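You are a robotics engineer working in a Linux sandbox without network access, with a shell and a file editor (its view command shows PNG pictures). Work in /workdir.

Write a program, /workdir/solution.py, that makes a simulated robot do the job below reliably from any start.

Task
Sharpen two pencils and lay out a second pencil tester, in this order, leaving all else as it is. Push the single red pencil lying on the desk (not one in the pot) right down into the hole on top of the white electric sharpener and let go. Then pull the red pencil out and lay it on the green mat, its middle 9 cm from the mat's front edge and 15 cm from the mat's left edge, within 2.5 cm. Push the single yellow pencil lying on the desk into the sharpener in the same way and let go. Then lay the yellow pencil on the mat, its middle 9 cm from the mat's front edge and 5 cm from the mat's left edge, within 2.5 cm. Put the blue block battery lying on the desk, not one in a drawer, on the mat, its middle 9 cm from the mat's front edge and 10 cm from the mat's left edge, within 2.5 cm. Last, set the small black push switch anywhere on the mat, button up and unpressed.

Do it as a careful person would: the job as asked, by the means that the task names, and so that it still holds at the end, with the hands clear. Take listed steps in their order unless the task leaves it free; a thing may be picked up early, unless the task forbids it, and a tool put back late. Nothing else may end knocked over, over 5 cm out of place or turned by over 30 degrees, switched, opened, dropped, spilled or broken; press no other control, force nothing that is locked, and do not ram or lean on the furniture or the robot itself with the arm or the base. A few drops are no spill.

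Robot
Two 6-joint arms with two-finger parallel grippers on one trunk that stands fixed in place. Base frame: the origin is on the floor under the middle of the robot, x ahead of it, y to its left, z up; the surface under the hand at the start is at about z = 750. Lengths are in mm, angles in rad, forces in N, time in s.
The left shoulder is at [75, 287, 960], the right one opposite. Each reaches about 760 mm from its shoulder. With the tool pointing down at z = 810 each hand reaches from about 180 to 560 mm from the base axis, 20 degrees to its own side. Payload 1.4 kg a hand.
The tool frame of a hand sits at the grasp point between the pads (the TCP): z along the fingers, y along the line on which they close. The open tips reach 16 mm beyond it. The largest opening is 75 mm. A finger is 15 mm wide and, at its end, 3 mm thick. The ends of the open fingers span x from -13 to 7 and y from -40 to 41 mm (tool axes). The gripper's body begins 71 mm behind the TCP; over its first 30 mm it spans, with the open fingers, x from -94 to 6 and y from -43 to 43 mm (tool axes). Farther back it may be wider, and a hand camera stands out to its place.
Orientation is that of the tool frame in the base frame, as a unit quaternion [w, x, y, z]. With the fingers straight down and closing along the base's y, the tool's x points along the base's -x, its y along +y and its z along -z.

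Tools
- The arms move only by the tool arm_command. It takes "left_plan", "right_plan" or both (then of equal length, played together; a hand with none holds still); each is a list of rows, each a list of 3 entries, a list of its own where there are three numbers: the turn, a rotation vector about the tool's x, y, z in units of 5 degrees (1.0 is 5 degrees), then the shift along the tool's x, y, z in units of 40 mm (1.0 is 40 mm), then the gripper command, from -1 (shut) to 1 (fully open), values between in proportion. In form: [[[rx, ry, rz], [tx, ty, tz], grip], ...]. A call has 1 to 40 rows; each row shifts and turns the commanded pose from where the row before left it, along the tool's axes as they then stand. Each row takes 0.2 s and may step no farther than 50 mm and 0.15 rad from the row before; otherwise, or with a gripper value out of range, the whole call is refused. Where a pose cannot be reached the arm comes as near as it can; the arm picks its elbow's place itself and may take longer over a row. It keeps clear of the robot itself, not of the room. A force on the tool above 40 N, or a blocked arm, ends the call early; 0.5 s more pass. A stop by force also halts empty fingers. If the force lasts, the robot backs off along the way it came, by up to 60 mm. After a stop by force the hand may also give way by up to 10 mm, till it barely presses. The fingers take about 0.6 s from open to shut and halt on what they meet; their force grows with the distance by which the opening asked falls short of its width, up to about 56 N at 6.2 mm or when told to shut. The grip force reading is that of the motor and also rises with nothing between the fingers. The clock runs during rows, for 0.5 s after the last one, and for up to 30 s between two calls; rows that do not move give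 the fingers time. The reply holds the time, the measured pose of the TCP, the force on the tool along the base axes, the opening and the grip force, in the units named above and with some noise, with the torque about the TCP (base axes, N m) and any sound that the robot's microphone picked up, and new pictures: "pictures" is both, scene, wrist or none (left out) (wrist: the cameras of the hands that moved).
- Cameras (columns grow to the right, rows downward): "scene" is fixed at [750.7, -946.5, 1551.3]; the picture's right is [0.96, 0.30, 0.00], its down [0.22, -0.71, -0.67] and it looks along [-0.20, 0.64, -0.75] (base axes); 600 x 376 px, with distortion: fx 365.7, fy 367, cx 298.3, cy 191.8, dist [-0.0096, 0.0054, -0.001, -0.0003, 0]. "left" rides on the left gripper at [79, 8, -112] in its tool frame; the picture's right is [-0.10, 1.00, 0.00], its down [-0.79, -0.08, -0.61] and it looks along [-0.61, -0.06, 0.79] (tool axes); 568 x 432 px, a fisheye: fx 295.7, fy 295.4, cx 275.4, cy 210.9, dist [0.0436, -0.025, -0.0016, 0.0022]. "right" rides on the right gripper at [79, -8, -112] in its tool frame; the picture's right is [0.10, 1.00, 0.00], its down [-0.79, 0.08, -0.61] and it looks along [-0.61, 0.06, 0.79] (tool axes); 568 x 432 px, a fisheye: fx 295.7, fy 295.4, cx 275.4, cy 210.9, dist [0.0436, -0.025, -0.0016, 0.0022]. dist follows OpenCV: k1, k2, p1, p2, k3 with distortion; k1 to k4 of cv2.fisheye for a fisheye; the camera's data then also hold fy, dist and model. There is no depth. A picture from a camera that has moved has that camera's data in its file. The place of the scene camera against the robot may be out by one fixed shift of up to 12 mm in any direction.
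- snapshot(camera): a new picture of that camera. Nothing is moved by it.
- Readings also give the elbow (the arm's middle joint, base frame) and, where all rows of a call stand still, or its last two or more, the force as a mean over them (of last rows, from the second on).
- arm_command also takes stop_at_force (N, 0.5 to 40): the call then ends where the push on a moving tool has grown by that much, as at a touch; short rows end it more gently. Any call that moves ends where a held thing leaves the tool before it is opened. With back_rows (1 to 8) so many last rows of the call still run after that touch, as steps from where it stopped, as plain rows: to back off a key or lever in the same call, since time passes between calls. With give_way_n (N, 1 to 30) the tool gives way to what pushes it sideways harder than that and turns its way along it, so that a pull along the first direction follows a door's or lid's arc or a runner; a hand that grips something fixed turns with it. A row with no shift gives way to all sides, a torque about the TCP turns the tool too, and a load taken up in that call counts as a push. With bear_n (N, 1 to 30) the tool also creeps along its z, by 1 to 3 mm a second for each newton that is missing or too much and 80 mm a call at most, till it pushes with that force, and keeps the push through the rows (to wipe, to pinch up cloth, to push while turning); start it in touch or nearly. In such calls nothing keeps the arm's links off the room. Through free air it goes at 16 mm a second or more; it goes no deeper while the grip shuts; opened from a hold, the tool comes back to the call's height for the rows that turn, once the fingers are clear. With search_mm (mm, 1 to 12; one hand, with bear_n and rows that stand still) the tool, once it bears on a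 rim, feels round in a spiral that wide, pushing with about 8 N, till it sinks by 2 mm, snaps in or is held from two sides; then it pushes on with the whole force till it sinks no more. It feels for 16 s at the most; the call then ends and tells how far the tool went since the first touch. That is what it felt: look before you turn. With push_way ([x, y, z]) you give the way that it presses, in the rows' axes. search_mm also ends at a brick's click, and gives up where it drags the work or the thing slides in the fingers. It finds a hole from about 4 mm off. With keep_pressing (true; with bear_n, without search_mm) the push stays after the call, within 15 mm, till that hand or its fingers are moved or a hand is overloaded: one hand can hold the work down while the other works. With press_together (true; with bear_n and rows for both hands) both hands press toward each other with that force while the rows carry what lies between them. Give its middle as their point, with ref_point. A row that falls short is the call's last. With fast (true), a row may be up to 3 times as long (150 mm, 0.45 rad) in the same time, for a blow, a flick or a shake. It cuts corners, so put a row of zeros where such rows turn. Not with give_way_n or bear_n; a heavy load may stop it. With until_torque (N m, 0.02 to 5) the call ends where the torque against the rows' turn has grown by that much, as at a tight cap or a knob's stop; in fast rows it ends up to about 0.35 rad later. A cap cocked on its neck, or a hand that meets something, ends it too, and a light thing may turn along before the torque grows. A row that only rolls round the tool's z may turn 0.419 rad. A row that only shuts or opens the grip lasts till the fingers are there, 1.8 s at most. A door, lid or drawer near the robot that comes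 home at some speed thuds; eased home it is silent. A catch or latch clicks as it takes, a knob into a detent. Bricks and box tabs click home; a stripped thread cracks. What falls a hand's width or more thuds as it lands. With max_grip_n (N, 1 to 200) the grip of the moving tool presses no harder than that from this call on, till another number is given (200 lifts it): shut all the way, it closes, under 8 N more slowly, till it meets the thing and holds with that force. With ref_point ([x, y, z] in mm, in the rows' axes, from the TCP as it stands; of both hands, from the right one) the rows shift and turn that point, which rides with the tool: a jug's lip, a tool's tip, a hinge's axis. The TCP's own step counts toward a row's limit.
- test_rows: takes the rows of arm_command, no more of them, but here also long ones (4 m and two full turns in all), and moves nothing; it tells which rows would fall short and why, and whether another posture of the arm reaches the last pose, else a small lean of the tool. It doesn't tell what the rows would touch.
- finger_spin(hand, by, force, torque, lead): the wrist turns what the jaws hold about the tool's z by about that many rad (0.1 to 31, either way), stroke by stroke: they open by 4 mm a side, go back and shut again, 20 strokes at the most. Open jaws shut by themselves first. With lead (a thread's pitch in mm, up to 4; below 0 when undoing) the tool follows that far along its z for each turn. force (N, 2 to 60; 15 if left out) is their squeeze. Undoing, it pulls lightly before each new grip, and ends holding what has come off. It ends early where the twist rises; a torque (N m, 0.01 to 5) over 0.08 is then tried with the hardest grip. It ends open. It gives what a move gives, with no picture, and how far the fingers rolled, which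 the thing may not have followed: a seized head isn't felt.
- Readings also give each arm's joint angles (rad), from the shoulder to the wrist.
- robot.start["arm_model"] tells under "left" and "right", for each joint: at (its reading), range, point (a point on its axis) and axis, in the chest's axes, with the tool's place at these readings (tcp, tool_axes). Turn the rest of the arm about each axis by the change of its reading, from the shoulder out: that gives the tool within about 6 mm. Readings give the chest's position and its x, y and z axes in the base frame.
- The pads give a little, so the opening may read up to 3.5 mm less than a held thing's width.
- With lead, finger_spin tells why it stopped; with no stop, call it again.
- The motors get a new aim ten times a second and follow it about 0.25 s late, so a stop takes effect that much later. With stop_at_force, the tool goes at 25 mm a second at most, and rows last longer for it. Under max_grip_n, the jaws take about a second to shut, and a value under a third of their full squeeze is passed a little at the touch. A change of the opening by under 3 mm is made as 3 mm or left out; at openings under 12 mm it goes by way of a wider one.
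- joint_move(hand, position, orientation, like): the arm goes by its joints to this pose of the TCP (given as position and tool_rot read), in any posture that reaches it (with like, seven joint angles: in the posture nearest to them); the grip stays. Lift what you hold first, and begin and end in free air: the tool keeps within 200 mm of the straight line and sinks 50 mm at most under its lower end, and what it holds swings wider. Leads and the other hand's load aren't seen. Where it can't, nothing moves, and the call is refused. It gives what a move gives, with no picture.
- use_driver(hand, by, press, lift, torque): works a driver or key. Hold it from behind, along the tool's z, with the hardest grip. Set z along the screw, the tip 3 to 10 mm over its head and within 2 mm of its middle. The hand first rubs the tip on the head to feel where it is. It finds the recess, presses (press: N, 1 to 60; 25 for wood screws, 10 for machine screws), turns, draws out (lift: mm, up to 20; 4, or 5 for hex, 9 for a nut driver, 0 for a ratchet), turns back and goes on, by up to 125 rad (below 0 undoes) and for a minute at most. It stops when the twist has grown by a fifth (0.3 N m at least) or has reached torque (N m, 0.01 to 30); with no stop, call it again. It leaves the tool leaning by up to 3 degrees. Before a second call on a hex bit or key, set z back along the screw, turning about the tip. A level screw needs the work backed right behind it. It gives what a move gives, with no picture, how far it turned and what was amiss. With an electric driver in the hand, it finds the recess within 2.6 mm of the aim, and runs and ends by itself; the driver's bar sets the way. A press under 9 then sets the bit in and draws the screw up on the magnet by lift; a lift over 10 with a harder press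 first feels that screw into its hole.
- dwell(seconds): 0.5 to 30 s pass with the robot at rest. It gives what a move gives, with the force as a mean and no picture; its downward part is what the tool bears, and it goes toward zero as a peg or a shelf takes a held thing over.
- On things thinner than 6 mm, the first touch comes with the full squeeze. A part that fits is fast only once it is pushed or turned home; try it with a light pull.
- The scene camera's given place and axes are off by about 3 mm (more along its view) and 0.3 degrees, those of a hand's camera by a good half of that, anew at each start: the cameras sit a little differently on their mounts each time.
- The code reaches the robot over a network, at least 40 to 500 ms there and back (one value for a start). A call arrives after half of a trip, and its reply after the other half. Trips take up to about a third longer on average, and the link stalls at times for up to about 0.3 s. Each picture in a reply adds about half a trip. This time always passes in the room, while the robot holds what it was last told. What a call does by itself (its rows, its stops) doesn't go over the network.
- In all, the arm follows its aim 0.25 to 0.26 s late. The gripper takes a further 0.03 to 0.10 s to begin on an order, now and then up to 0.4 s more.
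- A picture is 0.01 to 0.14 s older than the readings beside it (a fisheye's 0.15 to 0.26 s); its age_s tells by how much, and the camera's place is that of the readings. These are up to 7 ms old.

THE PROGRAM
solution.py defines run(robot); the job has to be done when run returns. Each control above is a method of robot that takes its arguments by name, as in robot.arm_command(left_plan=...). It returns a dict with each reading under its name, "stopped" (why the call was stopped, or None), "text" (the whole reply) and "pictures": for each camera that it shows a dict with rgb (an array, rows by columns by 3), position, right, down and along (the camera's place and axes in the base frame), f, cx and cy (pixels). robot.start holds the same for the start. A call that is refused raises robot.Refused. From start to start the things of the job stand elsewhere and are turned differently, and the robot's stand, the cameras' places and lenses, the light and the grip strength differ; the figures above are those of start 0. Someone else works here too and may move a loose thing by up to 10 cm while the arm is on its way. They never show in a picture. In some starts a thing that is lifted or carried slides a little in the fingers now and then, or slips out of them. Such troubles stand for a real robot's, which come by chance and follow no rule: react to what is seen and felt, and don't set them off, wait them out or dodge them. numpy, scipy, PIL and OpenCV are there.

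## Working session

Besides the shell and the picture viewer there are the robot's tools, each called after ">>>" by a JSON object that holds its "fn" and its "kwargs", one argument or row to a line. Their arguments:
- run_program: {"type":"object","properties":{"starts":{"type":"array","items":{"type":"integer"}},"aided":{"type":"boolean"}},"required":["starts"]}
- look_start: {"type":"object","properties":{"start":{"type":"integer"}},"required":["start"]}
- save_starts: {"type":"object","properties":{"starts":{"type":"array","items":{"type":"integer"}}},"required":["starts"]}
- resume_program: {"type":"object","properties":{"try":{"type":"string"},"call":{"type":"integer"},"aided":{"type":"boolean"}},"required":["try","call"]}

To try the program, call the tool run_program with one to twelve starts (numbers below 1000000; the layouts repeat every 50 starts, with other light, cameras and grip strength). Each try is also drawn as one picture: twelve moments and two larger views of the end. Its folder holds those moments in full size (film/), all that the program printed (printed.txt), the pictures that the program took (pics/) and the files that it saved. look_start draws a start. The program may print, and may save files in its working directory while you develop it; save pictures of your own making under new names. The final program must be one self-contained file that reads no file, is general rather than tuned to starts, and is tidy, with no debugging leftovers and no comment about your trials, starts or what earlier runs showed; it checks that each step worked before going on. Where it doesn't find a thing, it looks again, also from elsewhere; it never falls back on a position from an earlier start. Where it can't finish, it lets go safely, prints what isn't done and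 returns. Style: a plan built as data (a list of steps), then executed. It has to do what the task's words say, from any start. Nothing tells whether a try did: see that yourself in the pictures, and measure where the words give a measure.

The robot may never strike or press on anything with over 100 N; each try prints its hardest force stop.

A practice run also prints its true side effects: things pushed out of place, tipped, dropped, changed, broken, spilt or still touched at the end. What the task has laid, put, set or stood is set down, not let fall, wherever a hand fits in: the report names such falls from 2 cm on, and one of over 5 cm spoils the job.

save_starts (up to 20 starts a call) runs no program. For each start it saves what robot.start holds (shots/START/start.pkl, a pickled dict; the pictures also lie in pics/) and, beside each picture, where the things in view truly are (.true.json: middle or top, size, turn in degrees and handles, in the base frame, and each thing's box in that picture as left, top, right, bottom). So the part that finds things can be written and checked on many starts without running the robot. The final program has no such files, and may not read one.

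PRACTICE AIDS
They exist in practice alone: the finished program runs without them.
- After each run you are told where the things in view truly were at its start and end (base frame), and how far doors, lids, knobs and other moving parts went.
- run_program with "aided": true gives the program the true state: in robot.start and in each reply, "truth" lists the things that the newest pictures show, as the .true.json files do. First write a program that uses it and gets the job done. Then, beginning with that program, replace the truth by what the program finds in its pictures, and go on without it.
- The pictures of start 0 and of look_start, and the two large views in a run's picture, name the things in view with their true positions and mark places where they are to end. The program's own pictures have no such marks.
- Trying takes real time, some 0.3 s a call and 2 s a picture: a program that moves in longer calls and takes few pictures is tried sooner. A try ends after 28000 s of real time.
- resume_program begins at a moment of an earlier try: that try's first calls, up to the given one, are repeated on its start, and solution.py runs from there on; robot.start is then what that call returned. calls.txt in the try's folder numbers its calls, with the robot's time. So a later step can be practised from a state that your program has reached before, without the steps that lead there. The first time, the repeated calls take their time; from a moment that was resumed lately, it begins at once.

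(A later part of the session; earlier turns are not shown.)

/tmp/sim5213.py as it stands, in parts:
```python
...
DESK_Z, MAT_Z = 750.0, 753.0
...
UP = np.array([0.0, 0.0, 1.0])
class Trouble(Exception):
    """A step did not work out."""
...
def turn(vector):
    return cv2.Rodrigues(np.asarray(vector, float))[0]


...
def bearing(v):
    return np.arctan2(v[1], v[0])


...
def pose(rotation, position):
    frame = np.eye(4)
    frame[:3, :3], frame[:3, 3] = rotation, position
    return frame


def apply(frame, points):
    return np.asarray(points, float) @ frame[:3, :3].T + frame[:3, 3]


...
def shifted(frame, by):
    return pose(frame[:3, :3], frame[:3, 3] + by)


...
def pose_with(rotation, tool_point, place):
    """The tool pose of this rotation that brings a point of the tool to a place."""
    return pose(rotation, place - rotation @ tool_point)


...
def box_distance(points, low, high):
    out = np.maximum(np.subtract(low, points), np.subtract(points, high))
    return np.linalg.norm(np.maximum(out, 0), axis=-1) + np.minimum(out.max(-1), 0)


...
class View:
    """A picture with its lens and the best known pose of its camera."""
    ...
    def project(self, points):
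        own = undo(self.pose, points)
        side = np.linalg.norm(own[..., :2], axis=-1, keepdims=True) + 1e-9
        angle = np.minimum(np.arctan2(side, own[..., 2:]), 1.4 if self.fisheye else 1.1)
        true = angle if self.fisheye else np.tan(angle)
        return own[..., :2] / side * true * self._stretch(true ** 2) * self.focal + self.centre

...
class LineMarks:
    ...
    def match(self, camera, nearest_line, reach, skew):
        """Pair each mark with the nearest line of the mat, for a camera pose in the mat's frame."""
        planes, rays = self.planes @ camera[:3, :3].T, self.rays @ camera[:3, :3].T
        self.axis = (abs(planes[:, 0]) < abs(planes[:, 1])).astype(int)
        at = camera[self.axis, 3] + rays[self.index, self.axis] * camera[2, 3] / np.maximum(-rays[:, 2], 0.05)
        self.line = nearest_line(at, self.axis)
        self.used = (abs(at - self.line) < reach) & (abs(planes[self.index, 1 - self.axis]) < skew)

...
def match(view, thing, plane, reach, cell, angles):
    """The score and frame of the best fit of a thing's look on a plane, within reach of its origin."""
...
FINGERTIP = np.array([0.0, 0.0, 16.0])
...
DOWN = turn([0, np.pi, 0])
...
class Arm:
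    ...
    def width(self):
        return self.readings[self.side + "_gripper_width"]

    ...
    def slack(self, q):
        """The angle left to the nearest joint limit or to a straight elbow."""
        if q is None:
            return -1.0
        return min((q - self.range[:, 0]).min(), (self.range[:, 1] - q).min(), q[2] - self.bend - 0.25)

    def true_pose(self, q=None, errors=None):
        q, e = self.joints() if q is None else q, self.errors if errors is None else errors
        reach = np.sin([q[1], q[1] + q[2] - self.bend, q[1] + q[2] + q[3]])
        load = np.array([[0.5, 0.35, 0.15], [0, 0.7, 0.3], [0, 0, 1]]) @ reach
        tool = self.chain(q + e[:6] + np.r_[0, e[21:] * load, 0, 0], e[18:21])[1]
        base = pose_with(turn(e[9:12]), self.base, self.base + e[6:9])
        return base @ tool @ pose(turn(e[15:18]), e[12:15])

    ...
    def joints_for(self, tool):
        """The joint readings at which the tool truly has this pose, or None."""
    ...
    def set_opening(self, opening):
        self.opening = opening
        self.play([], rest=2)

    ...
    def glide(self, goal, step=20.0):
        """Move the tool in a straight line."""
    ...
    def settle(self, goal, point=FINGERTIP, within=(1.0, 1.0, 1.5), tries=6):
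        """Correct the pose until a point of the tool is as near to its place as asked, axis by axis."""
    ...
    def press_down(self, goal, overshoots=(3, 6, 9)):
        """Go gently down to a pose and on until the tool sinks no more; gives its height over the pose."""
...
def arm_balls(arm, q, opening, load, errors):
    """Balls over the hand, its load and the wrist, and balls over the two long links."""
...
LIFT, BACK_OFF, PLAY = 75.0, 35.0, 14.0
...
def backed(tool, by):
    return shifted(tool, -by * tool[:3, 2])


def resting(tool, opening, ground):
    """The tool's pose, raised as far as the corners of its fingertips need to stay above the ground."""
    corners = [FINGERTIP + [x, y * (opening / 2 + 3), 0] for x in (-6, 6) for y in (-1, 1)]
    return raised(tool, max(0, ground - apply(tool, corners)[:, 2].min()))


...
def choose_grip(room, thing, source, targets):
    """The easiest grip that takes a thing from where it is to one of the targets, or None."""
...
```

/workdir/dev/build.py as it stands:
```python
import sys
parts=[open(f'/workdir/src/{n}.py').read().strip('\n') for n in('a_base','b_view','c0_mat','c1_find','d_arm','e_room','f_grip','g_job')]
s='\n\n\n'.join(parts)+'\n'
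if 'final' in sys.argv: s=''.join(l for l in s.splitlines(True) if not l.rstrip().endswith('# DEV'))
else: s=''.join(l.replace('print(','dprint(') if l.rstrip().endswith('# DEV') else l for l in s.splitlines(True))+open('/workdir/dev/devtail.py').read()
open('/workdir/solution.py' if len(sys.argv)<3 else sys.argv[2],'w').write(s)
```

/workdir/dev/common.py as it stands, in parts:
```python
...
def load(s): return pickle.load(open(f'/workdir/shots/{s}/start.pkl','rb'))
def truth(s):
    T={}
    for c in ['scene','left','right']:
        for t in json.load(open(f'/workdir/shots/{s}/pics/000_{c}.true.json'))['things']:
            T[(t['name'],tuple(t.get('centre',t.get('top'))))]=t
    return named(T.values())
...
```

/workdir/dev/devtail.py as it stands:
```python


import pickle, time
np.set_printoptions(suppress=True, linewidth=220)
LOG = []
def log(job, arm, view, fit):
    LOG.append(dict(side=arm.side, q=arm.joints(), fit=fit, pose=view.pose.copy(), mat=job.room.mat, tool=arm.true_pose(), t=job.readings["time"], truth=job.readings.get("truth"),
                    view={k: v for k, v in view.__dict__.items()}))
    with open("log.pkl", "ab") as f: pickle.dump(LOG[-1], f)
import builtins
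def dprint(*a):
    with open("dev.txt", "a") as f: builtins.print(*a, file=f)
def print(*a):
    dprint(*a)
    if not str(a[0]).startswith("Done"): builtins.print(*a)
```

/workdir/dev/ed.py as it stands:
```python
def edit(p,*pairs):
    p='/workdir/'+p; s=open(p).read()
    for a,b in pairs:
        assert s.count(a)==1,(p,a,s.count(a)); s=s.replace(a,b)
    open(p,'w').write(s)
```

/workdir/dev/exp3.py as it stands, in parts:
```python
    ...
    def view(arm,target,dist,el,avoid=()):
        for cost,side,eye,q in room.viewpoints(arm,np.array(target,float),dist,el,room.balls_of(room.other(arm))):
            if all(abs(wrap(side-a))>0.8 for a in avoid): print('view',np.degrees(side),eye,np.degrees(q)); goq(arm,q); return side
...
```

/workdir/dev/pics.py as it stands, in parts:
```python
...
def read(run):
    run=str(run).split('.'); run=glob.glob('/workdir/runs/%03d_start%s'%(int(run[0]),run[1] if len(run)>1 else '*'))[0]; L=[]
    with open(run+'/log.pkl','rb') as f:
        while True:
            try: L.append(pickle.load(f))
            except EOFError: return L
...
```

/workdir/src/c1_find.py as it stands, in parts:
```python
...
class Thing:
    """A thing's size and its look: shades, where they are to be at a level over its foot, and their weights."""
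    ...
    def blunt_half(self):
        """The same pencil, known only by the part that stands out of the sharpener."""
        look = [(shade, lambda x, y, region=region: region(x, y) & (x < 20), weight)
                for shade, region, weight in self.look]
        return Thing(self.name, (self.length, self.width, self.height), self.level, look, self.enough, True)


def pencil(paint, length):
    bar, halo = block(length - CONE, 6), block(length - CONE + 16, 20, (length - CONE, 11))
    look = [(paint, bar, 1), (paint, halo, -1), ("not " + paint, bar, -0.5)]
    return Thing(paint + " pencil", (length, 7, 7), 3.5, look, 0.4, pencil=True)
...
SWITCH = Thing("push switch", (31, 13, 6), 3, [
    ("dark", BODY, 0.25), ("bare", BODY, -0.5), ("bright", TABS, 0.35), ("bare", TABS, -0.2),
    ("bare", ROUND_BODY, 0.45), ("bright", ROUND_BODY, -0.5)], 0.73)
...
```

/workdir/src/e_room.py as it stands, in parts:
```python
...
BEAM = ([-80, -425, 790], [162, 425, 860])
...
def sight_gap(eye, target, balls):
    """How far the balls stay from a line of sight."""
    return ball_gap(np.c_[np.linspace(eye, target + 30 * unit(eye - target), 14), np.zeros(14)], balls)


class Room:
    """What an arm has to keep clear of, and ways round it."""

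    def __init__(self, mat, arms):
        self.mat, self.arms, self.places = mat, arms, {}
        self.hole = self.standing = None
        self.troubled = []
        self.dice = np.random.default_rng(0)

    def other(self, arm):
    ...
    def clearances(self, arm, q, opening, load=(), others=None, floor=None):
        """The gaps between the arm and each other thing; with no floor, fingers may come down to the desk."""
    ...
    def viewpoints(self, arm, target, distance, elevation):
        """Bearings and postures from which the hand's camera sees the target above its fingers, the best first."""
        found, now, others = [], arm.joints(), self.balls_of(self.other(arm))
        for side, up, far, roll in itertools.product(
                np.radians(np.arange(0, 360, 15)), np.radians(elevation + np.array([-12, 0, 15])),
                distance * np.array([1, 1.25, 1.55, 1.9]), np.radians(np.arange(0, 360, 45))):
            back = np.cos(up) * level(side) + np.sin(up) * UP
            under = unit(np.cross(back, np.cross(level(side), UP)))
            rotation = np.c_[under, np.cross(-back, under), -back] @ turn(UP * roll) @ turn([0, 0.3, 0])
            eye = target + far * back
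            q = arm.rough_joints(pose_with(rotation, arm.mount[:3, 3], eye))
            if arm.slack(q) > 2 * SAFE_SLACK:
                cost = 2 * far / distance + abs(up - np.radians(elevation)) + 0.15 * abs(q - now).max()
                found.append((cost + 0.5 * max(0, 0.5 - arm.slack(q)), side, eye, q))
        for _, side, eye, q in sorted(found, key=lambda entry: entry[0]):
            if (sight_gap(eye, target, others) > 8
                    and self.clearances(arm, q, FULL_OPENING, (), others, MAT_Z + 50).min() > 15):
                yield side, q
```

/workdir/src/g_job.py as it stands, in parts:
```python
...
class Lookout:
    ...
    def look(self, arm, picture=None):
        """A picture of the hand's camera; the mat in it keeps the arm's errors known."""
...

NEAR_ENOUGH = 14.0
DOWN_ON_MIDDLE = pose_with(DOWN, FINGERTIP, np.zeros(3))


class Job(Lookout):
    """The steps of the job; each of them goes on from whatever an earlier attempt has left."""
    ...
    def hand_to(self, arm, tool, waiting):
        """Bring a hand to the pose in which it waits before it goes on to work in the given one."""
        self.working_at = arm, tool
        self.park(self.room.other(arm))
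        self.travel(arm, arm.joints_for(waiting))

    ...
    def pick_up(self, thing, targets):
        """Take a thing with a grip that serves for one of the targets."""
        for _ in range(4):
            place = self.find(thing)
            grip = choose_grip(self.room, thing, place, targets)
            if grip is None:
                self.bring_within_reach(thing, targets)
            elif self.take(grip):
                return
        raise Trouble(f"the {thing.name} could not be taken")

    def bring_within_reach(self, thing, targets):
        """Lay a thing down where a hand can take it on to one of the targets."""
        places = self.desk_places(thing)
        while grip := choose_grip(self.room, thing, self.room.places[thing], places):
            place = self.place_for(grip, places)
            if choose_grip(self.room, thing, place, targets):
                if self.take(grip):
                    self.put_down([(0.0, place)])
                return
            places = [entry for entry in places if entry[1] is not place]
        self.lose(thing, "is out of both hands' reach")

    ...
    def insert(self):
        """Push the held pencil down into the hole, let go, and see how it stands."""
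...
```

View /workdir/runs/021_start1645/film.png

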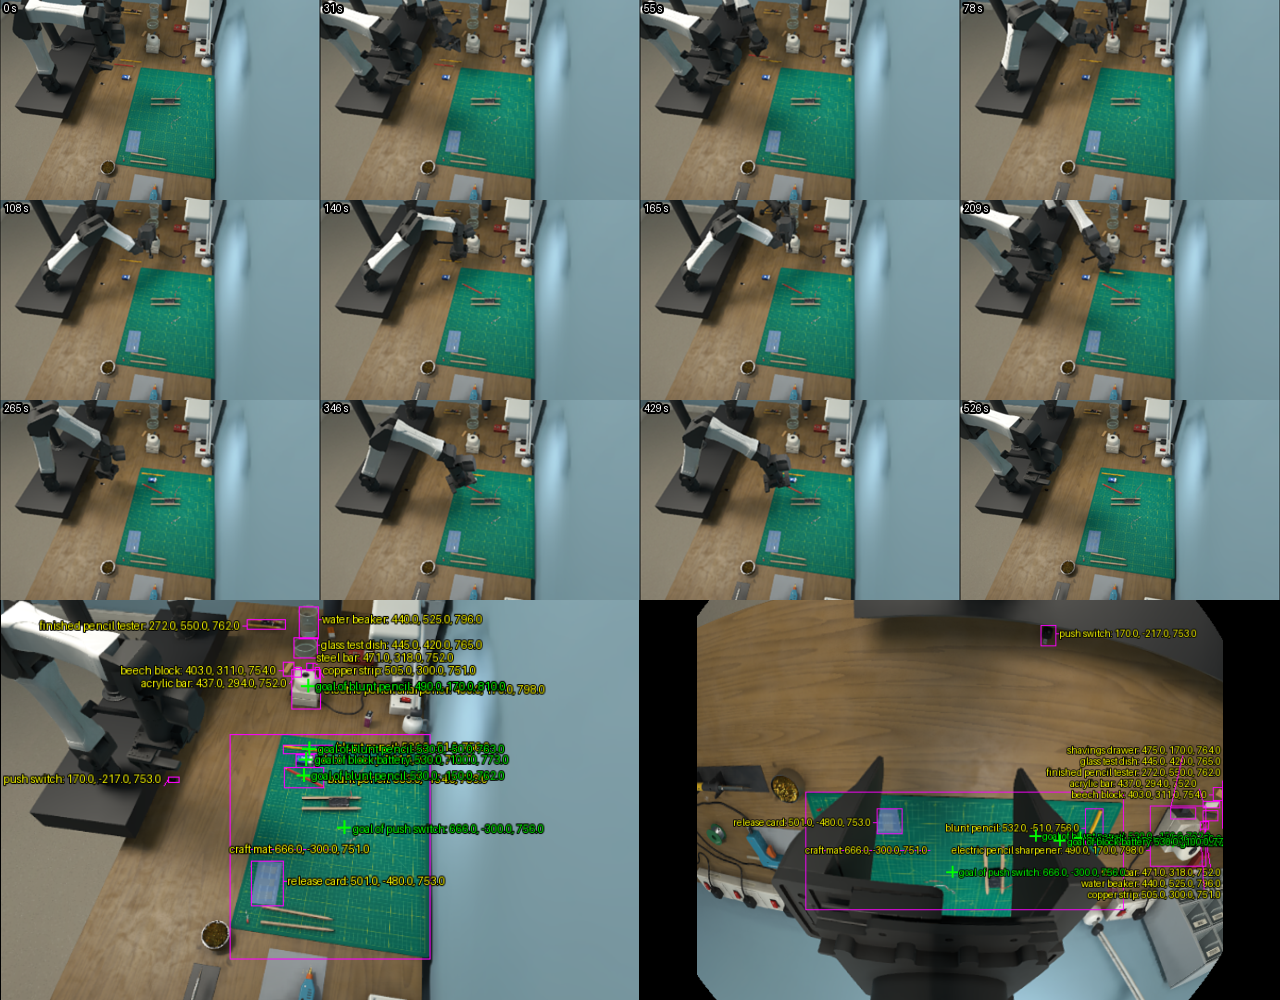

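```bash
cd /workdir && cat dev/pics.py | head -50; python3 dev/pics.py r21.1645 36 42 44 46
```

```text
import sys,pickle,cv2,numpy as np,glob
def read(run):
    run=str(run).split('.'); run=glob.glob('/workdir/runs/%03d_start%s'%(int(run[0]),run[1] if len(run)>1 else '*'))[0]; L=[]
    with open(run+'/log.pkl','rb') as f:
        while True:
            try: L.append(pickle.load(f))
            except EOFError: return L
if __name__=='__main__':
    ims=[]
    for a in sys.argv[1:]:
        if a.startswith('r'): L=read(a[1:]); name=a; continue
        i=int(a); im=L[i]['view']['rgb'].copy(); im=cv2.resize(im,(568,432)) if im.shape[0]!=432 else im
        cv2.putText(im,f"{name} {i} {L[i]['side']}",(5,20),0,.7,(255,255,0),2); ims.append(im)
    n=2 if len(ims) in(2,4) else 1 if len(ims)==1 else 3
    while len(ims)%n: ims.append(ims[0]*0)
    cv2.imwrite('/workdir/dev/m.png',np.vstack([np.hstack(ims[i:i+n]) for i in range(0,len(ims),n)])[:,:,::-1])
```

View /workdir/dev/m.png

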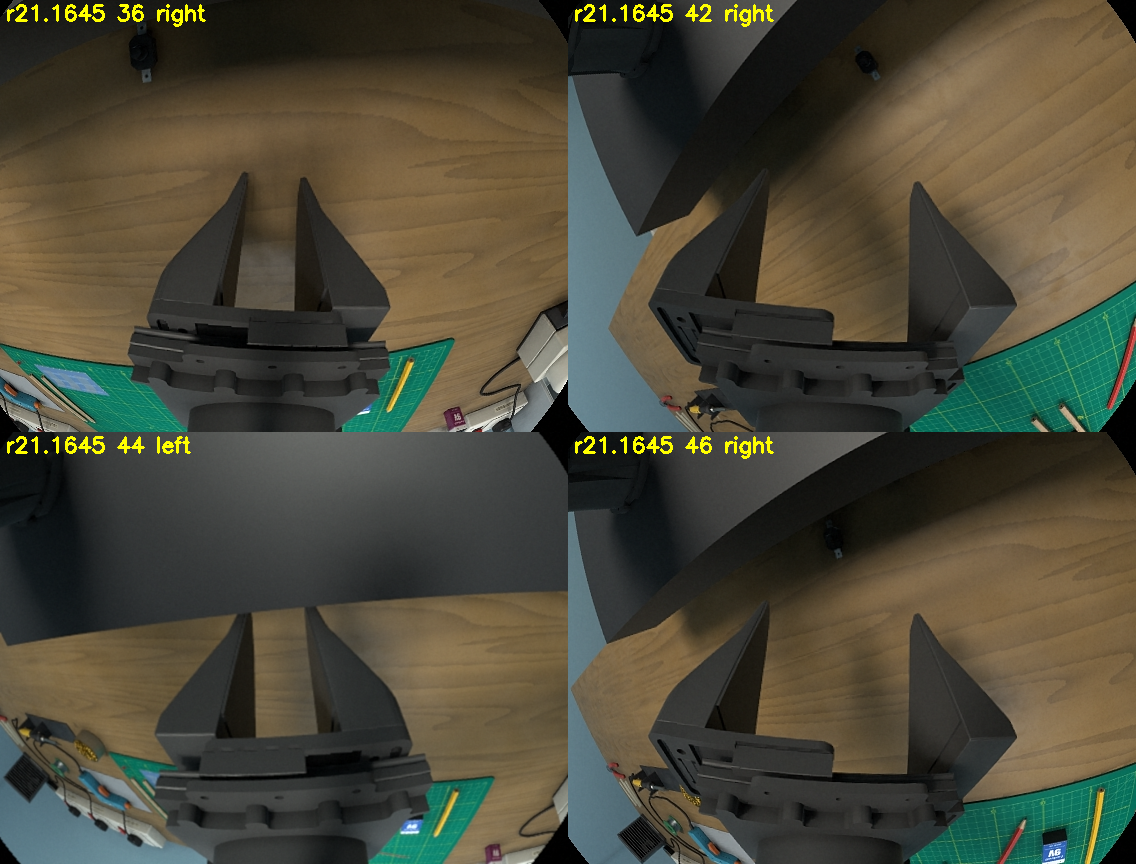

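```bash
cd /workdir && python3 - <<'EOF'
import glob,re,sys,pickle,numpy as np
sys.path.insert(0,'dev')
import pics
n=0
for d in sorted(glob.glob('runs/0*_start*')):
    r=int(d.split('/')[1][:3])
    try: L=open(d+'/dev.txt').read().split('\n')
    except: continue
    if not any('Done: put the battery' in l for l in L): continue
    n+=1
    try: G=pics.read('%d.%s'%(r,d.split('start')[1])); 
    except: continue
    P=[]
    for l in L:
        m=re.match(r'\s+notice push switch (\S+) \[\s*(\S+)\s+(\S+)\s+\S+\s*\] (\S+)',l)
        if m and float(m[1])>0.75:
            p=np.array([float(m[2]),float(m[3]),float(m[4])])
            if not P or np.linalg.norm(p[:2]-P[-1][:2])>15: P.append(p)
    P=[p for p in P if p[0]<10 or p[1]>0]
    if len(P)>1:
        mat=G[-1].get('mat')
        print(d[5:], [ ((mat@[*p[:2],0,1])[:2].round().tolist() if mat is not None else p[:2].tolist(), p[2]) for p in P], round(np.linalg.norm(P[1][:2]-P[0][:2])))
print(n)
EOF
ls dev; ls shots | head -3
```

```text
012_start1 [([227.0, -3.0], np.float64(61.0)), ([197.0, -72.0], np.float64(61.0))] 75
016_start4 [([298.0, -207.0], np.float64(-44.0)), ([242.0, -224.0], np.float64(-30.0))] 58
018_start15 [([360.0, -9.0], np.float64(-64.0)), ([357.0, 88.0], np.float64(-76.0))] 97
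019_start22 [([249.0, -106.0], np.float64(51.0)), ([190.0, -81.0], np.float64(51.0))] 64
021_start1544 [([359.0, -161.0], np.float64(-49.0)), ([390.0, -81.0], np.float64(-78.0))] 86
021_start1645 [([227.0, -158.0], np.float64(-13.0)), ([156.0, -215.0], np.float64(-7.0))] 92
52
beam.py
build.py
cal0.pkl
common.py
devtail.py
ed.py
exp1.py
exp2.py
exp3.py
exp4.py
kin.py
lib0.py
m.png
mock.py
mont.py
over.py
pics.py
poses.pkl
reach.py
rect.py
score.py
sim.py
sim.txt
summ.py
t1.py
t10.py
t11.py
t12.py
t13.py
t14.py
t15.py
t16.py
t17.py
t18.py
t19.py
t2.py
t20.py
t21.py
t22.py
t23.py
t3.py
t4.py
t5.py
t6.py
t7.py
t8.py
t9.py
tab.py
tri.py
vis0.py
0
1
10
```

```bash
cd /workdir && awk '/Done: push the yellow/,/Done: lay the yellow/' runs/021_start1746/dev.txt | cut -c1-170 | grep -v sight | head -24; python3 dev/pics.py r21.1746 26 27 28 29
```

```text
Done: push the yellow pencil into the sharpener
    grip yellow pencil right cost 2.79 z [ 0.14  0.   -0.99] x 1.0 along -5.0 [ 14.  60.  75. -40.  45.  -9.]
      look 28 right 203 no fit
      standing (array([  1.2,  -2.9, -40.6]), array([ 0.08,  0.02, -1.  ]), array([34.4, -0.1, -4.1]))
      own view [-2.1  2.4 -0. ] [-0.2 -0.4 -0. ]
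      shut 0.0 34.9
Trouble: the yellow pencil is not in the fingers
      look 29 right 221 no fit
      look 30 right 224 no fit
      ring 0.82 [ 49.  165.7  94. ]
      ring 0.85 [ 54.7 165.   94. ]
      ring 0.82 [ 49.4 165.7  94. ]
      ring 0.85 [ 54.3 165.   94. ]
      standing (array([ -0.7,  -3.4, -38.9]), array([-0.04, -0.11, -0.99]), array([36., -1., -1.]))
    grip yellow pencil right cost 1.28 z [-0.  0. -1.] x 1.0 along -5.0 [ 18.  58.  79. -40.  58.  -7.]
      look 31 right 232 no fit
      standing (array([  0.1,  -3.1, -38.2]), array([-0.04, -0.11, -0.99]), array([36.7, -0.7,  2. ]))
      own view [0.8 0.2 0. ] [-0.  0.  0.]
      shut 6.5 50.7
      look 32 right 249 [-0.7  1.6  0.4] [0.2 0.  0.3] [0.2 0.2 0.1]
      press 3 [ 0.5 -0.8 -1.9] [-3.3, 0.2, 3.6]
      press 6 [ 0.  -0.7 -2.7] [-10.9, -1.4, 5.1]
      look 33 right 261 [-0.3  1.2 -0.7] [0.  0.2 0.2] [0.2 0.2 0.1]
      notice yellow pencil 0.93 [100.5 -51.5   3.5] -45 -0.3
```

```bash
cd /workdir && cat dev/sim.py; cat dev/common.py | head -40
```

```text
# whole job with ideal moves and perception, plus moves and drops: sim.py SEED P_MOVE P_DROP [starts]
import sys,time,os,traceback,io,contextlib; sys.path.insert(0,'/workdir/dev')
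import common, multiprocessing as mp
os.system('python3 /workdir/dev/build.py final /tmp/sim%d.py'%os.getpid()); exec(open('/tmp/sim%d.py'%os.getpid()).read())
cv2.setNumThreads(1); np.set_printoptions(suppress=True,linewidth=250,precision=1)
seed=int(sys.argv[1]); PM=float(sys.argv[2]); PD=float(sys.argv[3]); W={}
def true_of(name):
    h=W['held']
    return h[1].true_pose()@h[2] if h and h[0]==name else W[name]
def visible(view,p):
    px=view.project(p); return 20<px[0]<548 and 15<px[1]<(400 if abs(px[0]-284)>170 else 290) and np.linalg.norm(p-view.pose[:3,3])<480
def locate(view,thing,plane,reach,spread=0):
    if thing is HOLE: f=pose(plane[:3,:3],W['hole'])
    else:
        f=true_of(thing.name)
        if f[2,3]>775: return .1,plane
        f=raised(shifted(f,-thing.pencil*CONE/2*f[:3,0]),thing.level-thing.height/2)
    return (1.,f) if abs(undo(plane,f[:3,3])[:2]).max()<reach and visible(view,f[:3,3]) else (.1,plane)
def cone_evidence(view,thing,frame): return .3
def triangulate(views,thing,expected,sides=2):
    f=true_of(thing.name)
    if np.linalg.norm(f[:3,3]-expected[:3,3])>40 or len(views)<sides: return None
    return frame_along(f[:3,0],expected[:3,2],f[:3,3])
def shades(view,grid,cell):
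    m=undo(W['M'],grid); bare=box_distance(m[...,:2],[105,-270],[290,-205])>0
    for t in LOOSE: c=np.array([t.length,t.width])/2; bare&=box_distance(undo(true_of(t.name),grid)[...,:2],-c,c)>0
    return dict(bare=bare*1.)
def flat(t,p,yaw):
    x,y,_=undo(W['M'],p); return pose(turn(UP*yaw),[p[0],p[1],(753 if 0<x<450 and -600<y<0 else 750)+t.height/2])
def free(t,f):
    pts=apply(f,np.linspace(-t.tip,t.tip,15))
    if np.linalg.norm(pts[:,:2]-W['hole'][:2],axis=1).min()<55 or pts[:,0].min()<170: return False
    return all(box_distance(undo(true_of(o.name),pts),-np.array([o.length,o.width,o.height])/2,np.array([o.length,o.width,o.height])/2).min()>t.width/2+1 for o in LOOSE if o is not t)
def scatter(t,f,far,twist,rng):
    for k in range(400):
        g=flat(t,f[:3,3]+level(rng.random()*6.3)*far*rng.random()*(1+k/50),bearing(f[:3,0])+rng.normal()*twist)
        if free(t,g): return g
class SimArm(Arm):
    def joints(s): return s.aim if hasattr(s,'aim') else Arm.joints(s)
    def width(s):
        h=W.get('held'); return h[3] if h and h[1] is s else getattr(s,'opening',75)
    def play(s,aims,step=0,rest=0):
        h=W['held']; rng=W['rng']; W['n']+=1
        if aims: s.aim=np.array(aims[-1])
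        if h and h[1] is s:
            t=[t for t in LOOSE if t.name==h[0]][0]; f=true_of(h[0]); drop=f[2,3]>800 and W['drops'] and rng.random()<.04
            if s.opening>h[3] or drop:
                W['held']=None
                if upright(f) and np.linalg.norm((apply(f,t.tip)-W['hole'])[:2])<4 and apply(f,t.tip)[2]<845: W[h[0]]=frame_along(-UP,level(0),W['hole']+(t.length/2-37)*UP); W['sharp'].append(h[0][0])
                elif f[2,3]>775: W[h[0]]=scatter(t,f,50,2 if upright(f) else .3,rng); W['ev'].append('drop %s %s'%(h[0][:3],undo(W['M'],W[h[0]][:3,3])[:2].round())); W['drops']-=1
                else: W[h[0]]=flat(t,f[:3,3],bearing(f[:3,0]))
        elif s.opening==0 and not aims:
            for t in LOOSE:
                c=np.array([t.length,t.width,t.height])/2
                if box_distance(undo(W[t.name],apply(s.true_pose(),[0,0,12])),-c,c)<4: W['held']=(t.name,s,np.linalg.inv(s.true_pose())@W[t.name],t.width-.5)
        elif aims and W['moves']:
            for t in LOOSE:
                d=np.linalg.norm(apply(s.true_pose(),FINGERTIP)-W[t.name][:3,3])
                if s.opening<70 and 40<d<100 and W[t.name][2,3]<775 and rng.random()<.3 and undo(W['M'],W[t.name][:3,3])[0]<0:
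                    W[t.name]=scatter(t,W[t.name],100,.25,rng); W['moves']-=1; W['ev'].append('move %s %s'%(t.name[:3],W[t.name][:2,3].round())); break
    def follow(s,path,step=0): s.play(path)
    def press_down(s,goal,overshoots=()): s.glide(goal); return 0
Arm0=Arm
class R:
    class Refused(Exception): pass
    def dwell(s,seconds): return {}
class SimJob(Job):
    def __init__(s,r):
        Job0.__init__(s,r); s.arms=[SimArm(r,a.side,s.readings) for a in s.arms]; rng=W['rng']
        for a in s.arms:
            a.errors[3:6]=rng.normal(size=3)*.04; q0=a.joints()
            a.errors[:3]=least_squares(lambda x:(a.true_pose(q0,np.r_[x,a.errors[3:]])-a.chain(q0)[1])[:3,3],np.zeros(3)).x; a.errors[6:9]=rng.normal(size=3)*4
    def find_the_mat(s): s.room=Room(W['M'],s.arms)
    def look(s,arm,picture=None):
        v=View.__new__(View); v.__dict__.update(W['v'].__dict__); v.pose=arm.true_pose()@arm.mount; arm.sightings.append(0); W['looks']+=1; return v
Job0=Job; Job=SimJob
def one(s):
    rng=np.random.default_rng(seed*100+s); r=R(); r.start=common.load(s); T=common.truth(s); a=np.radians(T['mat']['yaw']+90)
    W.clear(); W.update(rng=rng,held=None,n=0,looks=0,ev=[],sharp=[],moves=int(rng.random()<PM),drops=int(rng.random()<PD),v=View(r.start['pictures']['left']),hole=np.r_[T['hole']['top'][:2],847.],
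        M=pose(turn(UP*a),np.r_[T['mat']['centre'][:2],753]-225*level(a)+300*level(a+np.pi/2)))
    for k,t in dict(red=RED,yellow=YELLOW,battery=BATTERY,switch=SWITCH).items(): W[t.name]=flat(t,np.array(T[k]['centre']),np.radians(T[k]['yaw']+90*(k=='battery')))
    out=io.StringIO(); t0=time.time()
    with contextlib.redirect_stdout(out):
        try: run(r)
        except Exception: print('CRASH',traceback.format_exc()[-600:].replace('\n',' / '))
    at={t:undo(W['M'],true_of(t.name)[:3,3]) for t in LOOSE}
    ok=all(np.hypot(at[t][0]-90,at[t][1]+y)<20 for t,y in((RED,150),(BATTERY,100),(YELLOW,50))) and at[SWITCH][0]>0 and at[SWITCH][1]<0 and set(W['sharp'])=={'r','y'} and not W['held']
    tr=[l.replace('Trouble: the ','') for l in out.getvalue().split('\n') if l and not l.startswith('Done')]
    return ok,s,'%s %d looks %d %.0fs %s | %s'%('ok' if ok else 'FAIL',s,W['looks'],time.time()-t0,W['ev'],'; '.join('%dx %s'%(tr.count(l),l[:400 if l.startswith('CRASH') else 70]) for l in dict.fromkeys(tr))),len(tr)
if __name__=='__main__':
    S=list(map(int,sys.argv[4:])) or range(50); n=0
    with mp.Pool(2) as p:
        for ok,s,txt,k in p.imap(one,S):
            n+=ok
            if not ok or k>(PM>0)+(PD>0) or len(S)<8: print(txt,flush=True)
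    print(n,'of',len(S))
import json,pickle,numpy as np,cv2,os
from scipy.spatial.transform import Rotation as Rot
def load(s): return pickle.load(open(f'/workdir/shots/{s}/start.pkl','rb'))
def truth(s):
    T={}
    for c in ['scene','left','right']:
        for t in json.load(open(f'/workdir/shots/{s}/pics/000_{c}.true.json'))['things']:
            T[(t['name'],tuple(t.get('centre',t.get('top'))))]=t
    return named(T.values())
def named(ts):
    o={}
    for t in ts:
        n=t['name']
        if n=='blunt pencil' or (n.endswith('pencil') and t['size'][0] in (138,150)): o['red' if t['size'][0]<145 else 'yellow']=t
        elif n=='craft mat': o['mat']=t
        elif n=='sharpener hole': o['hole']=t
        elif n=='push switch': o['switch']=t
        elif n=='block battery' and (t['tilt']>45 or 'battery' not in o): o['battery']=t
        elif n=='electric pencil sharpener': o['sharpener']=t
    return o
def camR(p):
    R=np.array([p['right'],p['down'],p['along']],float).T
    u,_,vt=np.linalg.svd(R); return u@vt
def project(p,X,R=None,t=None):
    R=camR(p) if R is None else R; t=np.array(p['position']) if t is None else t
    c=(np.atleast_2d(X)-t)@R
    k=p['dist']
    if p['model']=='fisheye':
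        r=np.hypot(c[:,0],c[:,1])+1e-9; th=np.arctan2(r,c[:,2]); t2=th*th
        d=th*(1+t2*(k[0]+t2*(k[1]+t2*(k[2]+t2*k[3]))))/r
        x,y=c[:,0]*d,c[:,1]*d
    else:
        a,b=c[:,0]/c[:,2],c[:,1]/c[:,2]; r2=a*a+b*b
        g=1+r2*(k[0]+r2*(k[1]+r2*k[4]))
        x=a*g+2*k[2]*a*b+k[3]*(r2+2*a*a); y=b*g+k[2]*(r2+2*b*b)+2*k[3]*a*b
    return np.c_[p['f']*x+p['cx'],p['fy']*y+p['cy']]
def box(t,z=None):
    c=np.array(t['centre'],float);a=np.radians(t['yaw']);sx,sy,sz=t['size']
    if t.get('tilt',0)==90 and 'battery' in t['name']: sy,sz=sz,sy
    u=np.array([np.cos(a),np.sin(a),0]);v=np.array([-np.sin(a),np.cos(a),0])
```

```bash
cd /workdir && python3 - <<'EOF'
import glob,json,numpy as np
P=[]
for s in range(50):
    for f in glob.glob(f'shots/{s}/pics/*.true.json'):
        T=json.load(open(f)); T=T if isinstance(T,list) else T.get('things',T)
        t=[t for t in T if t['name']=='push switch']
        if t: P.append([s,*t[0]['centre'][:2],t[0].get('turn',t[0].get('yaw',0))]); break
P=np.array(P); print(len(P)); print(np.sort(P[:,1]).round()); print(P[P[:,1]<260].round().tolist())
r=np.random.default_rng(0); n=4000
a=r.uniform(0,2*np.pi,(len(P),n)); d=r.uniform(50,100,(len(P),n)); x=P[:,1:2]+d*np.cos(a)
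for lim in (205,185,165,150,135): print(lim,(x<lim).mean().round(3))
EOF
cat dev/beam.py | head -30
```

```text
50
[195. 202. 202. 205. 206. 211. 211. 212. 217. 221. 223. 223. 225. 230.
 240. 243. 243. 246. 248. 258. 260. 262. 262. 262. 267. 272. 286. 287.
 300. 302. 302. 305. 307. 319. 322. 335. 338. 341. 343. 344. 345. 348.
 349. 350. 357. 358. 362. 371. 403. 409.]
[[1.0, 217.0, -20.0, 62.0], [3.0, 246.0, -152.0, 139.0], [5.0, 240.0, -236.0, -1.0], [7.0, 211.0, -222.0, -168.0], [9.0, 223.0, 60.0, -9.0], [11.0, 248.0, -109.0, 107.0], [14.0, 211.0, 35.0, 19.0], [16.0, 195.0, -137.0, -72.0], [20.0, 212.0, 16.0, -108.0], [22.0, 258.0, -111.0, 51.0], [24.0, 221.0, -144.0, 176.0], [25.0, 202.0, -56.0, -82.0], [27.0, 225.0, -180.0, -23.0], [33.0, 230.0, -16.0, -65.0], [35.0, 202.0, -118.0, -145.0], [37.0, 243.0, -122.0, -171.0], [38.0, 205.0, -79.0, -137.0], [40.0, 206.0, -204.0, -114.0], [41.0, 223.0, -89.0, -144.0], [45.0, 243.0, -160.0, 166.0]]
205 0.192
185 0.132
165 0.079
150 0.045
135 0.021
import sys; sys.path.insert(0,'/workdir/dev')
from common import *
x0,x1,y,z0,z1=map(float,sys.argv[1:6])
ims=[]
for s in [0,6,17,27,34,39]:
    p=load(s)['pictures']['scene'];im=p['rgb'].copy()
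    im=np.uint8(255*(im/255.)**0.6)
    for z in(z0,z1):
        P=np.array([[x0,-y,z],[x1,-y,z],[x1,y,z],[x0,y,z],[x0,-y,z]])
        cv2.polylines(im,[np.int32(project(p,np.vstack([np.linspace(P[i],P[i+1],9) for i in range(4)]))*16)],False,(255,0,255) if z==z1 else (0,255,255),1,cv2.LINE_AA,4)
    ims.append(im)
cv2.imwrite('/workdir/dev/m.png',np.vstack([np.hstack(ims[i:i+3]) for i in (0,3)])[:,:,::-1])
```

```bash
cd /workdir && cp -r src /tmp/src_021 && python3 - <<'EOF'
import sys
sys.path.insert(0,'/workdir/dev')
from ed import edit
edit('src/c1_find.py',
('''        return Thing(self.name, (self.length, self.width, self.height), self.level, look, self.enough, True)
''','''        return Thing(self.name, (self.length, self.width, self.height), self.level, look, self.enough, True)

    def any_way_round(self):
        """The same thing, as wide as it is long."""
        return Thing(self.name, (self.length, self.length, self.height), self.level, self.look, self.enough)
'''))
edit('src/e_room.py',
('''class Room:
''','''def beam_gap(arm, start, end):
    """How far a line, as this arm's camera places it, stays from the beam that carries the arms."""
    return box_distance(np.linspace(start, end, 30) - arm.errors[6:9], *BEAM).min()


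class Room:
'''),
('''            if (sight_gap(eye, target, others) > 8
''','''            if (sight_gap(eye, target, others) > 8 and beam_gap(arm, eye, target) > 12
'''))
edit('src/g_job.py',
('''NEAR_ENOUGH = 14.0
''','''NEAR_ENOUGH = 14.0
AWAY_FROM_BEAM = np.array([70.0, 0.0, 0.0])
'''),
('''            if grip is None:
                self.bring_within_reach(thing, targets)
''','''            if self.hemmed_in(thing, grip):
                self.draw_out(thing)
            elif grip is None:
                self.bring_within_reach(thing, targets)
'''),
('''    def bring_within_reach(self, thing, targets):
''','''    def hemmed_in(self, thing, grip):
        """Whether the robot's beam keeps the hand from taking a small thing squarely and in full view."""
        middle = self.room.places[thing][:3, 3]
        if thing.pencil or beam_gap(self.arms[0], middle, middle + 100 * UP) > 60:
            return False
        if grip is None:
            return True
        tool = grip.source @ grip.hold
        return abs(tool[2, 1]) > 0.2 or beam_gap(grip.arm, middle, (tool @ grip.arm.mount)[:3, 3]) < 8

    def draw_out(self, thing):
        """Pinch a thing from both sides, whichever way it points, and slide it away from the beam."""
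        source = pose(np.eye(3), self.room.places.pop(thing)[:3, 3] + [3, 0, 0])
        grip = choose_grip(self.room, thing.any_way_round(), source, [(0.0, shifted(source, AWAY_FROM_BEAM))])
        if grip is None:
            raise Trouble(f"the {thing.name} is too far under the robot's beam")
        arm, opening = grip.arm, thing.length + PLAY
        tool = resting(grip.source @ grip.hold, opening, DESK_Z)
        arm.set_opening(opening)
        self.hand_to(arm, tool, backed(tool, LIFT))
        self.look(arm)
        arm.glide(backed(tool, thing.height + 12), step=10)
        arm.settle(backed(tool, thing.height + 12), within=(1.5, 1.5, 3))
        if arm.press_down(tool, (3, 6)) > 8:
            raise Trouble(f"the {thing.name} is in the fingers' way")
        arm.set_opening(0)
        print("      pinch", arm.width())  # DEV
        if arm.width() > 3:
            arm.glide(shifted(arm.true_pose(), AWAY_FROM_BEAM), step=8)
            self.last_seen[thing] = source[:3, 3] + AWAY_FROM_BEAM
        print("      slid", arm.width(), (apply(arm.true_pose(), FINGERTIP) - source[:3, 3]).round(1), self.readings[arm.side + "_wrist_force"])  # DEV
        arm.set_opening(opening)
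        arm.glide(backed(arm.true_pose(), LIFT), step=15)

    def bring_within_reach(self, thing, targets):
'''))
EOF
cat > dev/t24.py <<'EOF'
import sys,os,io,contextlib; sys.path.insert(0,'/workdir/dev')
import common
os.system('python3 /workdir/dev/build.py final /tmp/t24.py'); exec(open('/tmp/t24.py').read())
class R: pass
r=R(); r.start=common.load(45); job=Job(r); T=common.truth(45)
job.room=Room(pose(np.eye(3),[441,0,753]),job.arms); job.room.hole=np.array([490,170,847.])
for x in (135,145,150,155,160,170,185,200,215):
    row=[]
    for y in (-380,-330,-280,-220,-160,-100,-40,20,80,140,200):
        src=pose(np.eye(3),[x+3,y,753])
        g=choose_grip(job.room,SWITCH.any_way_round(),src,[(0.,shifted(src,AWAY_FROM_BEAM))])
        if g:
            t=g.source@g.hold; gap=job.room.clearances(g.arm,g.arm.joints_for(t),45).min()
            row.append('%s%+3.0f/%+3.0f/%2.0f'%(g.arm.side[0],np.degrees(np.arcsin(g.hold[0,2])),np.degrees(bearing(g.source[:3,0])),gap))
        else: row.append('     -     ')
    print(x,' '.join(row),flush=True)
EOF
time python3 dev/t24.py
```

```text
135      -           -           -           -           -           -           -           -           -           -           -     
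145      -           -           -           -           -           -           -           -           -           -           -     
150      -           -           -           -           -           -           -           -           -           -           -     
155      -           -           -           -           -           -           -           -           -           -           -     
160      -           -           -           -           -           -           -           -           -           -           -     
170 r -8/ +0/ 4 r -8/ +0/ 4 r-16/ +0/ 4 r -8/ +0/ 4 r -8/ +0/ 4 r -8/ +0/ 4 r -8/ +0/ 4 l -8/ +0/ 4 l -8/ +0/ 4 l -8/ +0/ 4 l -8/ +0/ 4
185 r -8/ +0/10 r-16/ +0/ 8 r-16/ +0/ 8 r -8/ +0/10 r -8/ +0/10 r -8/ +0/10 r -8/ +0/10 l -8/ +0/10 l -8/ +0/10 l -8/ +0/10 l -8/ +0/10
200 r -8/ +0/13 r -8/ +0/12 r -8/ +0/12 r -8/ +0/13 r -8/ +0/13 r -8/ +0/13 r -8/ +0/13 l -8/ +0/13 l -8/ +0/13 l -8/ +0/13 l -8/ +0/13
215 r -8/ +0/13 r -8/ +0/13 r -8/ +0/13 r -8/ +0/13 r -8/ +0/13 r -8/ +0/13 r -8/ +0/13 l -8/ +0/13 l -8/ +0/13 l -8/ +0/13 l -8/ +0/13
real	2m20.865s
user	2m20.684s
sys	0m0.133s
```

```bash
cd /workdir && cat > dev/t25.py <<'EOF'
import sys,os,io,contextlib; sys.path.insert(0,'/workdir/dev')
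import common
os.system('python3 /workdir/dev/build.py final /tmp/t24.py'); exec(open('/tmp/t24.py').read())
np.set_printoptions(suppress=True,linewidth=200,precision=0)
class R: pass
r=R(); r.start=common.load(45); job=Job(r); T=common.truth(45)
job.room=Room(pose(np.eye(3),[441,0,753]),job.arms); job.room.hole=np.array([490,170,847.])
print(np.degrees(job.arms[1].range).T)
for y in (-280,-160,-40):
  for arm in job.arms:
    for tilt in (0,8,16,24,32,38):
        tool=pose_with(turn([0,np.radians(tilt),0])@DOWN,FINGERTIP,np.array([163,y,750])); tool=resting(tool,45,750)
        q=arm.joints_for(tool)
        if q is None or arm.slack(q)<-.1: continue
        g=job.room.clearances(arm,q,45); h,_=arm_balls(arm,q,45,(),arm.errors); b=box_distance(h[:,:3],*BEAM)-h[:,3]
        print(y,arm.side,tilt,tool[:3,2].round(1)*10,np.degrees(q),'beam',g[2].round(),b.argmin(),'self',g[-3].round(),'low',g[-1].round())
EOF
python3 dev/t25.py
```

```text
[[-148.  -88.    2.  -88.    2. -118.]
 [ 173.  118.  175.   88.  178.  118.]]
-280 right 0 [  0.   0. -10.] [  8.   0. 163.  17.  90.   8.] beam -13.0 4 self 3.0 low 23.0
-280 right 8 [ -1.   0. -10.] [  7.   9. 156.  23.  89.   7.] beam -6.0 4 self -5.0 low 17.0
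-280 right 16 [ -3.   0. -10.] [  6.  18. 149.  29.  88.   6.] beam -0.0 4 self -3.0 low 9.0
-280 right 24 [-4.  0. -9.] [  5.  27. 141.  36.  88.   5.] beam 6.0 4 self 9.0 low 0.0
-280 right 32 [-5.  0. -8.] [  5.  35. 134.  43.  87.   4.] beam 9.0 2 self 26.0 low -15.0
-280 right 38 [-6.  0. -8.] [  5.  41. 129.  48.  87.   4.] beam 11.0 2 self 41.0 low -26.0
-160 left 0 [  0.   0. -10.] [72. 59. 65. 56. 90. 72.] beam -13.0 4 self 249.0 low 23.0
-160 left 8 [ -1.   0. -10.] [70. 63. 59. 60. 83. 69.] beam -6.0 4 self 244.0 low 17.0
-160 left 16 [ -3.   0. -10.] [67. 68. 51. 67. 75. 66.] beam -0.0 4 self 229.0 low 9.0
-160 left 24 [-4.  0. -9.] [65. 76. 40. 75. 68. 63.] beam 6.0 4 self 214.0 low 0.0
-160 right 0 [  0.   0. -10.] [ 44.  11. 151.  19.  90.  44.] beam -13.0 4 self 74.0 low 23.0
-160 right 8 [ -1.   0. -10.] [ 39.  17. 145.  24.  85.  39.] beam -6.0 4 self 72.0 low 17.0
-160 right 16 [ -3.   0. -10.] [ 36.  24. 139.  31.  81.  35.] beam -0.0 4 self 74.0 low 9.0
-160 right 24 [-4.  0. -9.] [ 33.  31. 132.  38.  77.  31.] beam 6.0 4 self 81.0 low 0.0
-160 right 32 [-5.  0. -8.] [ 31.  38. 125.  45.  74.  27.] beam 9.0 2 self 84.0 low -15.0
-160 right 38 [-6.  0. -8.] [ 29.  44. 120.  50.  72.  24.] beam 11.0 2 self 85.0 low -26.0
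-40 left 0 [  0.   0. -10.] [ 67.  37. 107.  36.  90.  67.] beam -13.0 4 self 232.0 low 23.0
-40 left 8 [ -1.   0. -10.] [ 63.  41. 103.  40.  83.  63.] beam -6.0 4 self 222.0 low 17.0
-40 left 16 [ -3.   0. -10.] [60. 45. 98. 45. 76. 59.] beam -0.0 4 self 208.0 low 9.0
-40 left 24 [-4.  0. -9.] [57. 50. 92. 51. 70. 55.] beam 6.0 4 self 190.0 low 0.0
-40 left 32 [-5.  0. -8.] [55. 56. 85. 58. 64. 51.] beam 9.0 2 self 173.0 low -15.0
-40 left 38 [-6.  0. -8.] [54. 61. 80. 64. 60. 47.] beam 11.0 2 self 161.0 low -26.0
-40 right 0 [  0.   0. -10.] [ 61.  26. 127.  27.  90.  61.] beam -13.0 4 self 182.0 low 23.0
-40 right 8 [ -1.   0. -10.] [ 57.  30. 123.  32.  83.  56.] beam -6.0 4 self 175.0 low 17.0
-40 right 16 [ -3.   0. -10.] [ 53.  35. 117.  37.  77.  52.] beam -0.0 4 self 169.0 low 9.0
-40 right 24 [-4.  0. -9.] [ 50.  41. 112.  44.  72.  48.] beam 6.0 4 self 161.0 low 0.0
-40 right 32 [-5.  0. -8.] [ 48.  47. 105.  51.  67.  43.] beam 9.0 2 self 151.0 low -15.0
-40 right 38 [-6.  0. -8.] [ 46.  52. 100.  57.  64.  39.] beam 11.0 2 self 143.0 low -26.0
```

```bash
cd /workdir && cat dev/devtail.py | head -30; cat > dev/t26.py <<'EOF'
import sys,os; sys.path.insert(0,'/workdir/dev')
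import pics
exec(open('/tmp/t24.py').read())
L=pics.read('21.1645'); ims=[]
for i in (42,46,44,38):
    e=L[i]; v=View.__new__(View); v.__dict__.update(e['view']); print(i,e['side'],e['errors'][6:9].round(1) if 'errors' in e else e.keys(), v.pose[:3,3].round())
    off=e['mat'][:3,3]-[441,0,753]
    im=np.uint8(255*(v.rgb/255.)**0.5).copy()
    for z,c in((790,(0,255,255)),(860,(255,0,255))):
        P=np.array([[-80,-425,z],[162,-425,z],[162,425,z]])+off
        cv2.polylines(im,[np.int32(v.project(np.vstack([np.linspace(P[k],P[k+1],60) for k in range(2)]))*16)],False,c,1,cv2.LINE_AA,4)
    ims.append(im)
print(off)
cv2.imwrite('dev/m.png',np.vstack([np.hstack(ims[:2]),np.hstack(ims[2:])])[:,:,::-1])
EOF
python3 dev/t26.py
```

```text
import pickle, time
np.set_printoptions(suppress=True, linewidth=220)
LOG = []
def log(job, arm, view, fit):
    LOG.append(dict(side=arm.side, q=arm.joints(), fit=fit, pose=view.pose.copy(), mat=job.room.mat, tool=arm.true_pose(), t=job.readings["time"], truth=job.readings.get("truth"),
                    view={k: v for k, v in view.__dict__.items()}))
    with open("log.pkl", "ab") as f: pickle.dump(LOG[-1], f)
import builtins
def dprint(*a):
    with open("dev.txt", "a") as f: builtins.print(*a, file=f)
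def print(*a):
    dprint(*a)
    if not str(a[0]).startswith("Done"): builtins.print(*a)
42 right dict_keys(['side', 'q', 'fit', 'pose', 'mat', 'tool', 't', 'truth', 'view']) [ 236. -184.  972.]
46 right dict_keys(['side', 'q', 'fit', 'pose', 'mat', 'tool', 't', 'truth', 'view']) [ 203. -125.  970.]
44 left dict_keys(['side', 'q', 'fit', 'pose', 'mat', 'tool', 't', 'truth', 'view']) [ 108. -152.  957.]
38 right dict_keys(['side', 'q', 'fit', 'pose', 'mat', 'tool', 't', 'truth', 'view']) [ 152. -230.  970.]
[-14.   2.   0.]
```

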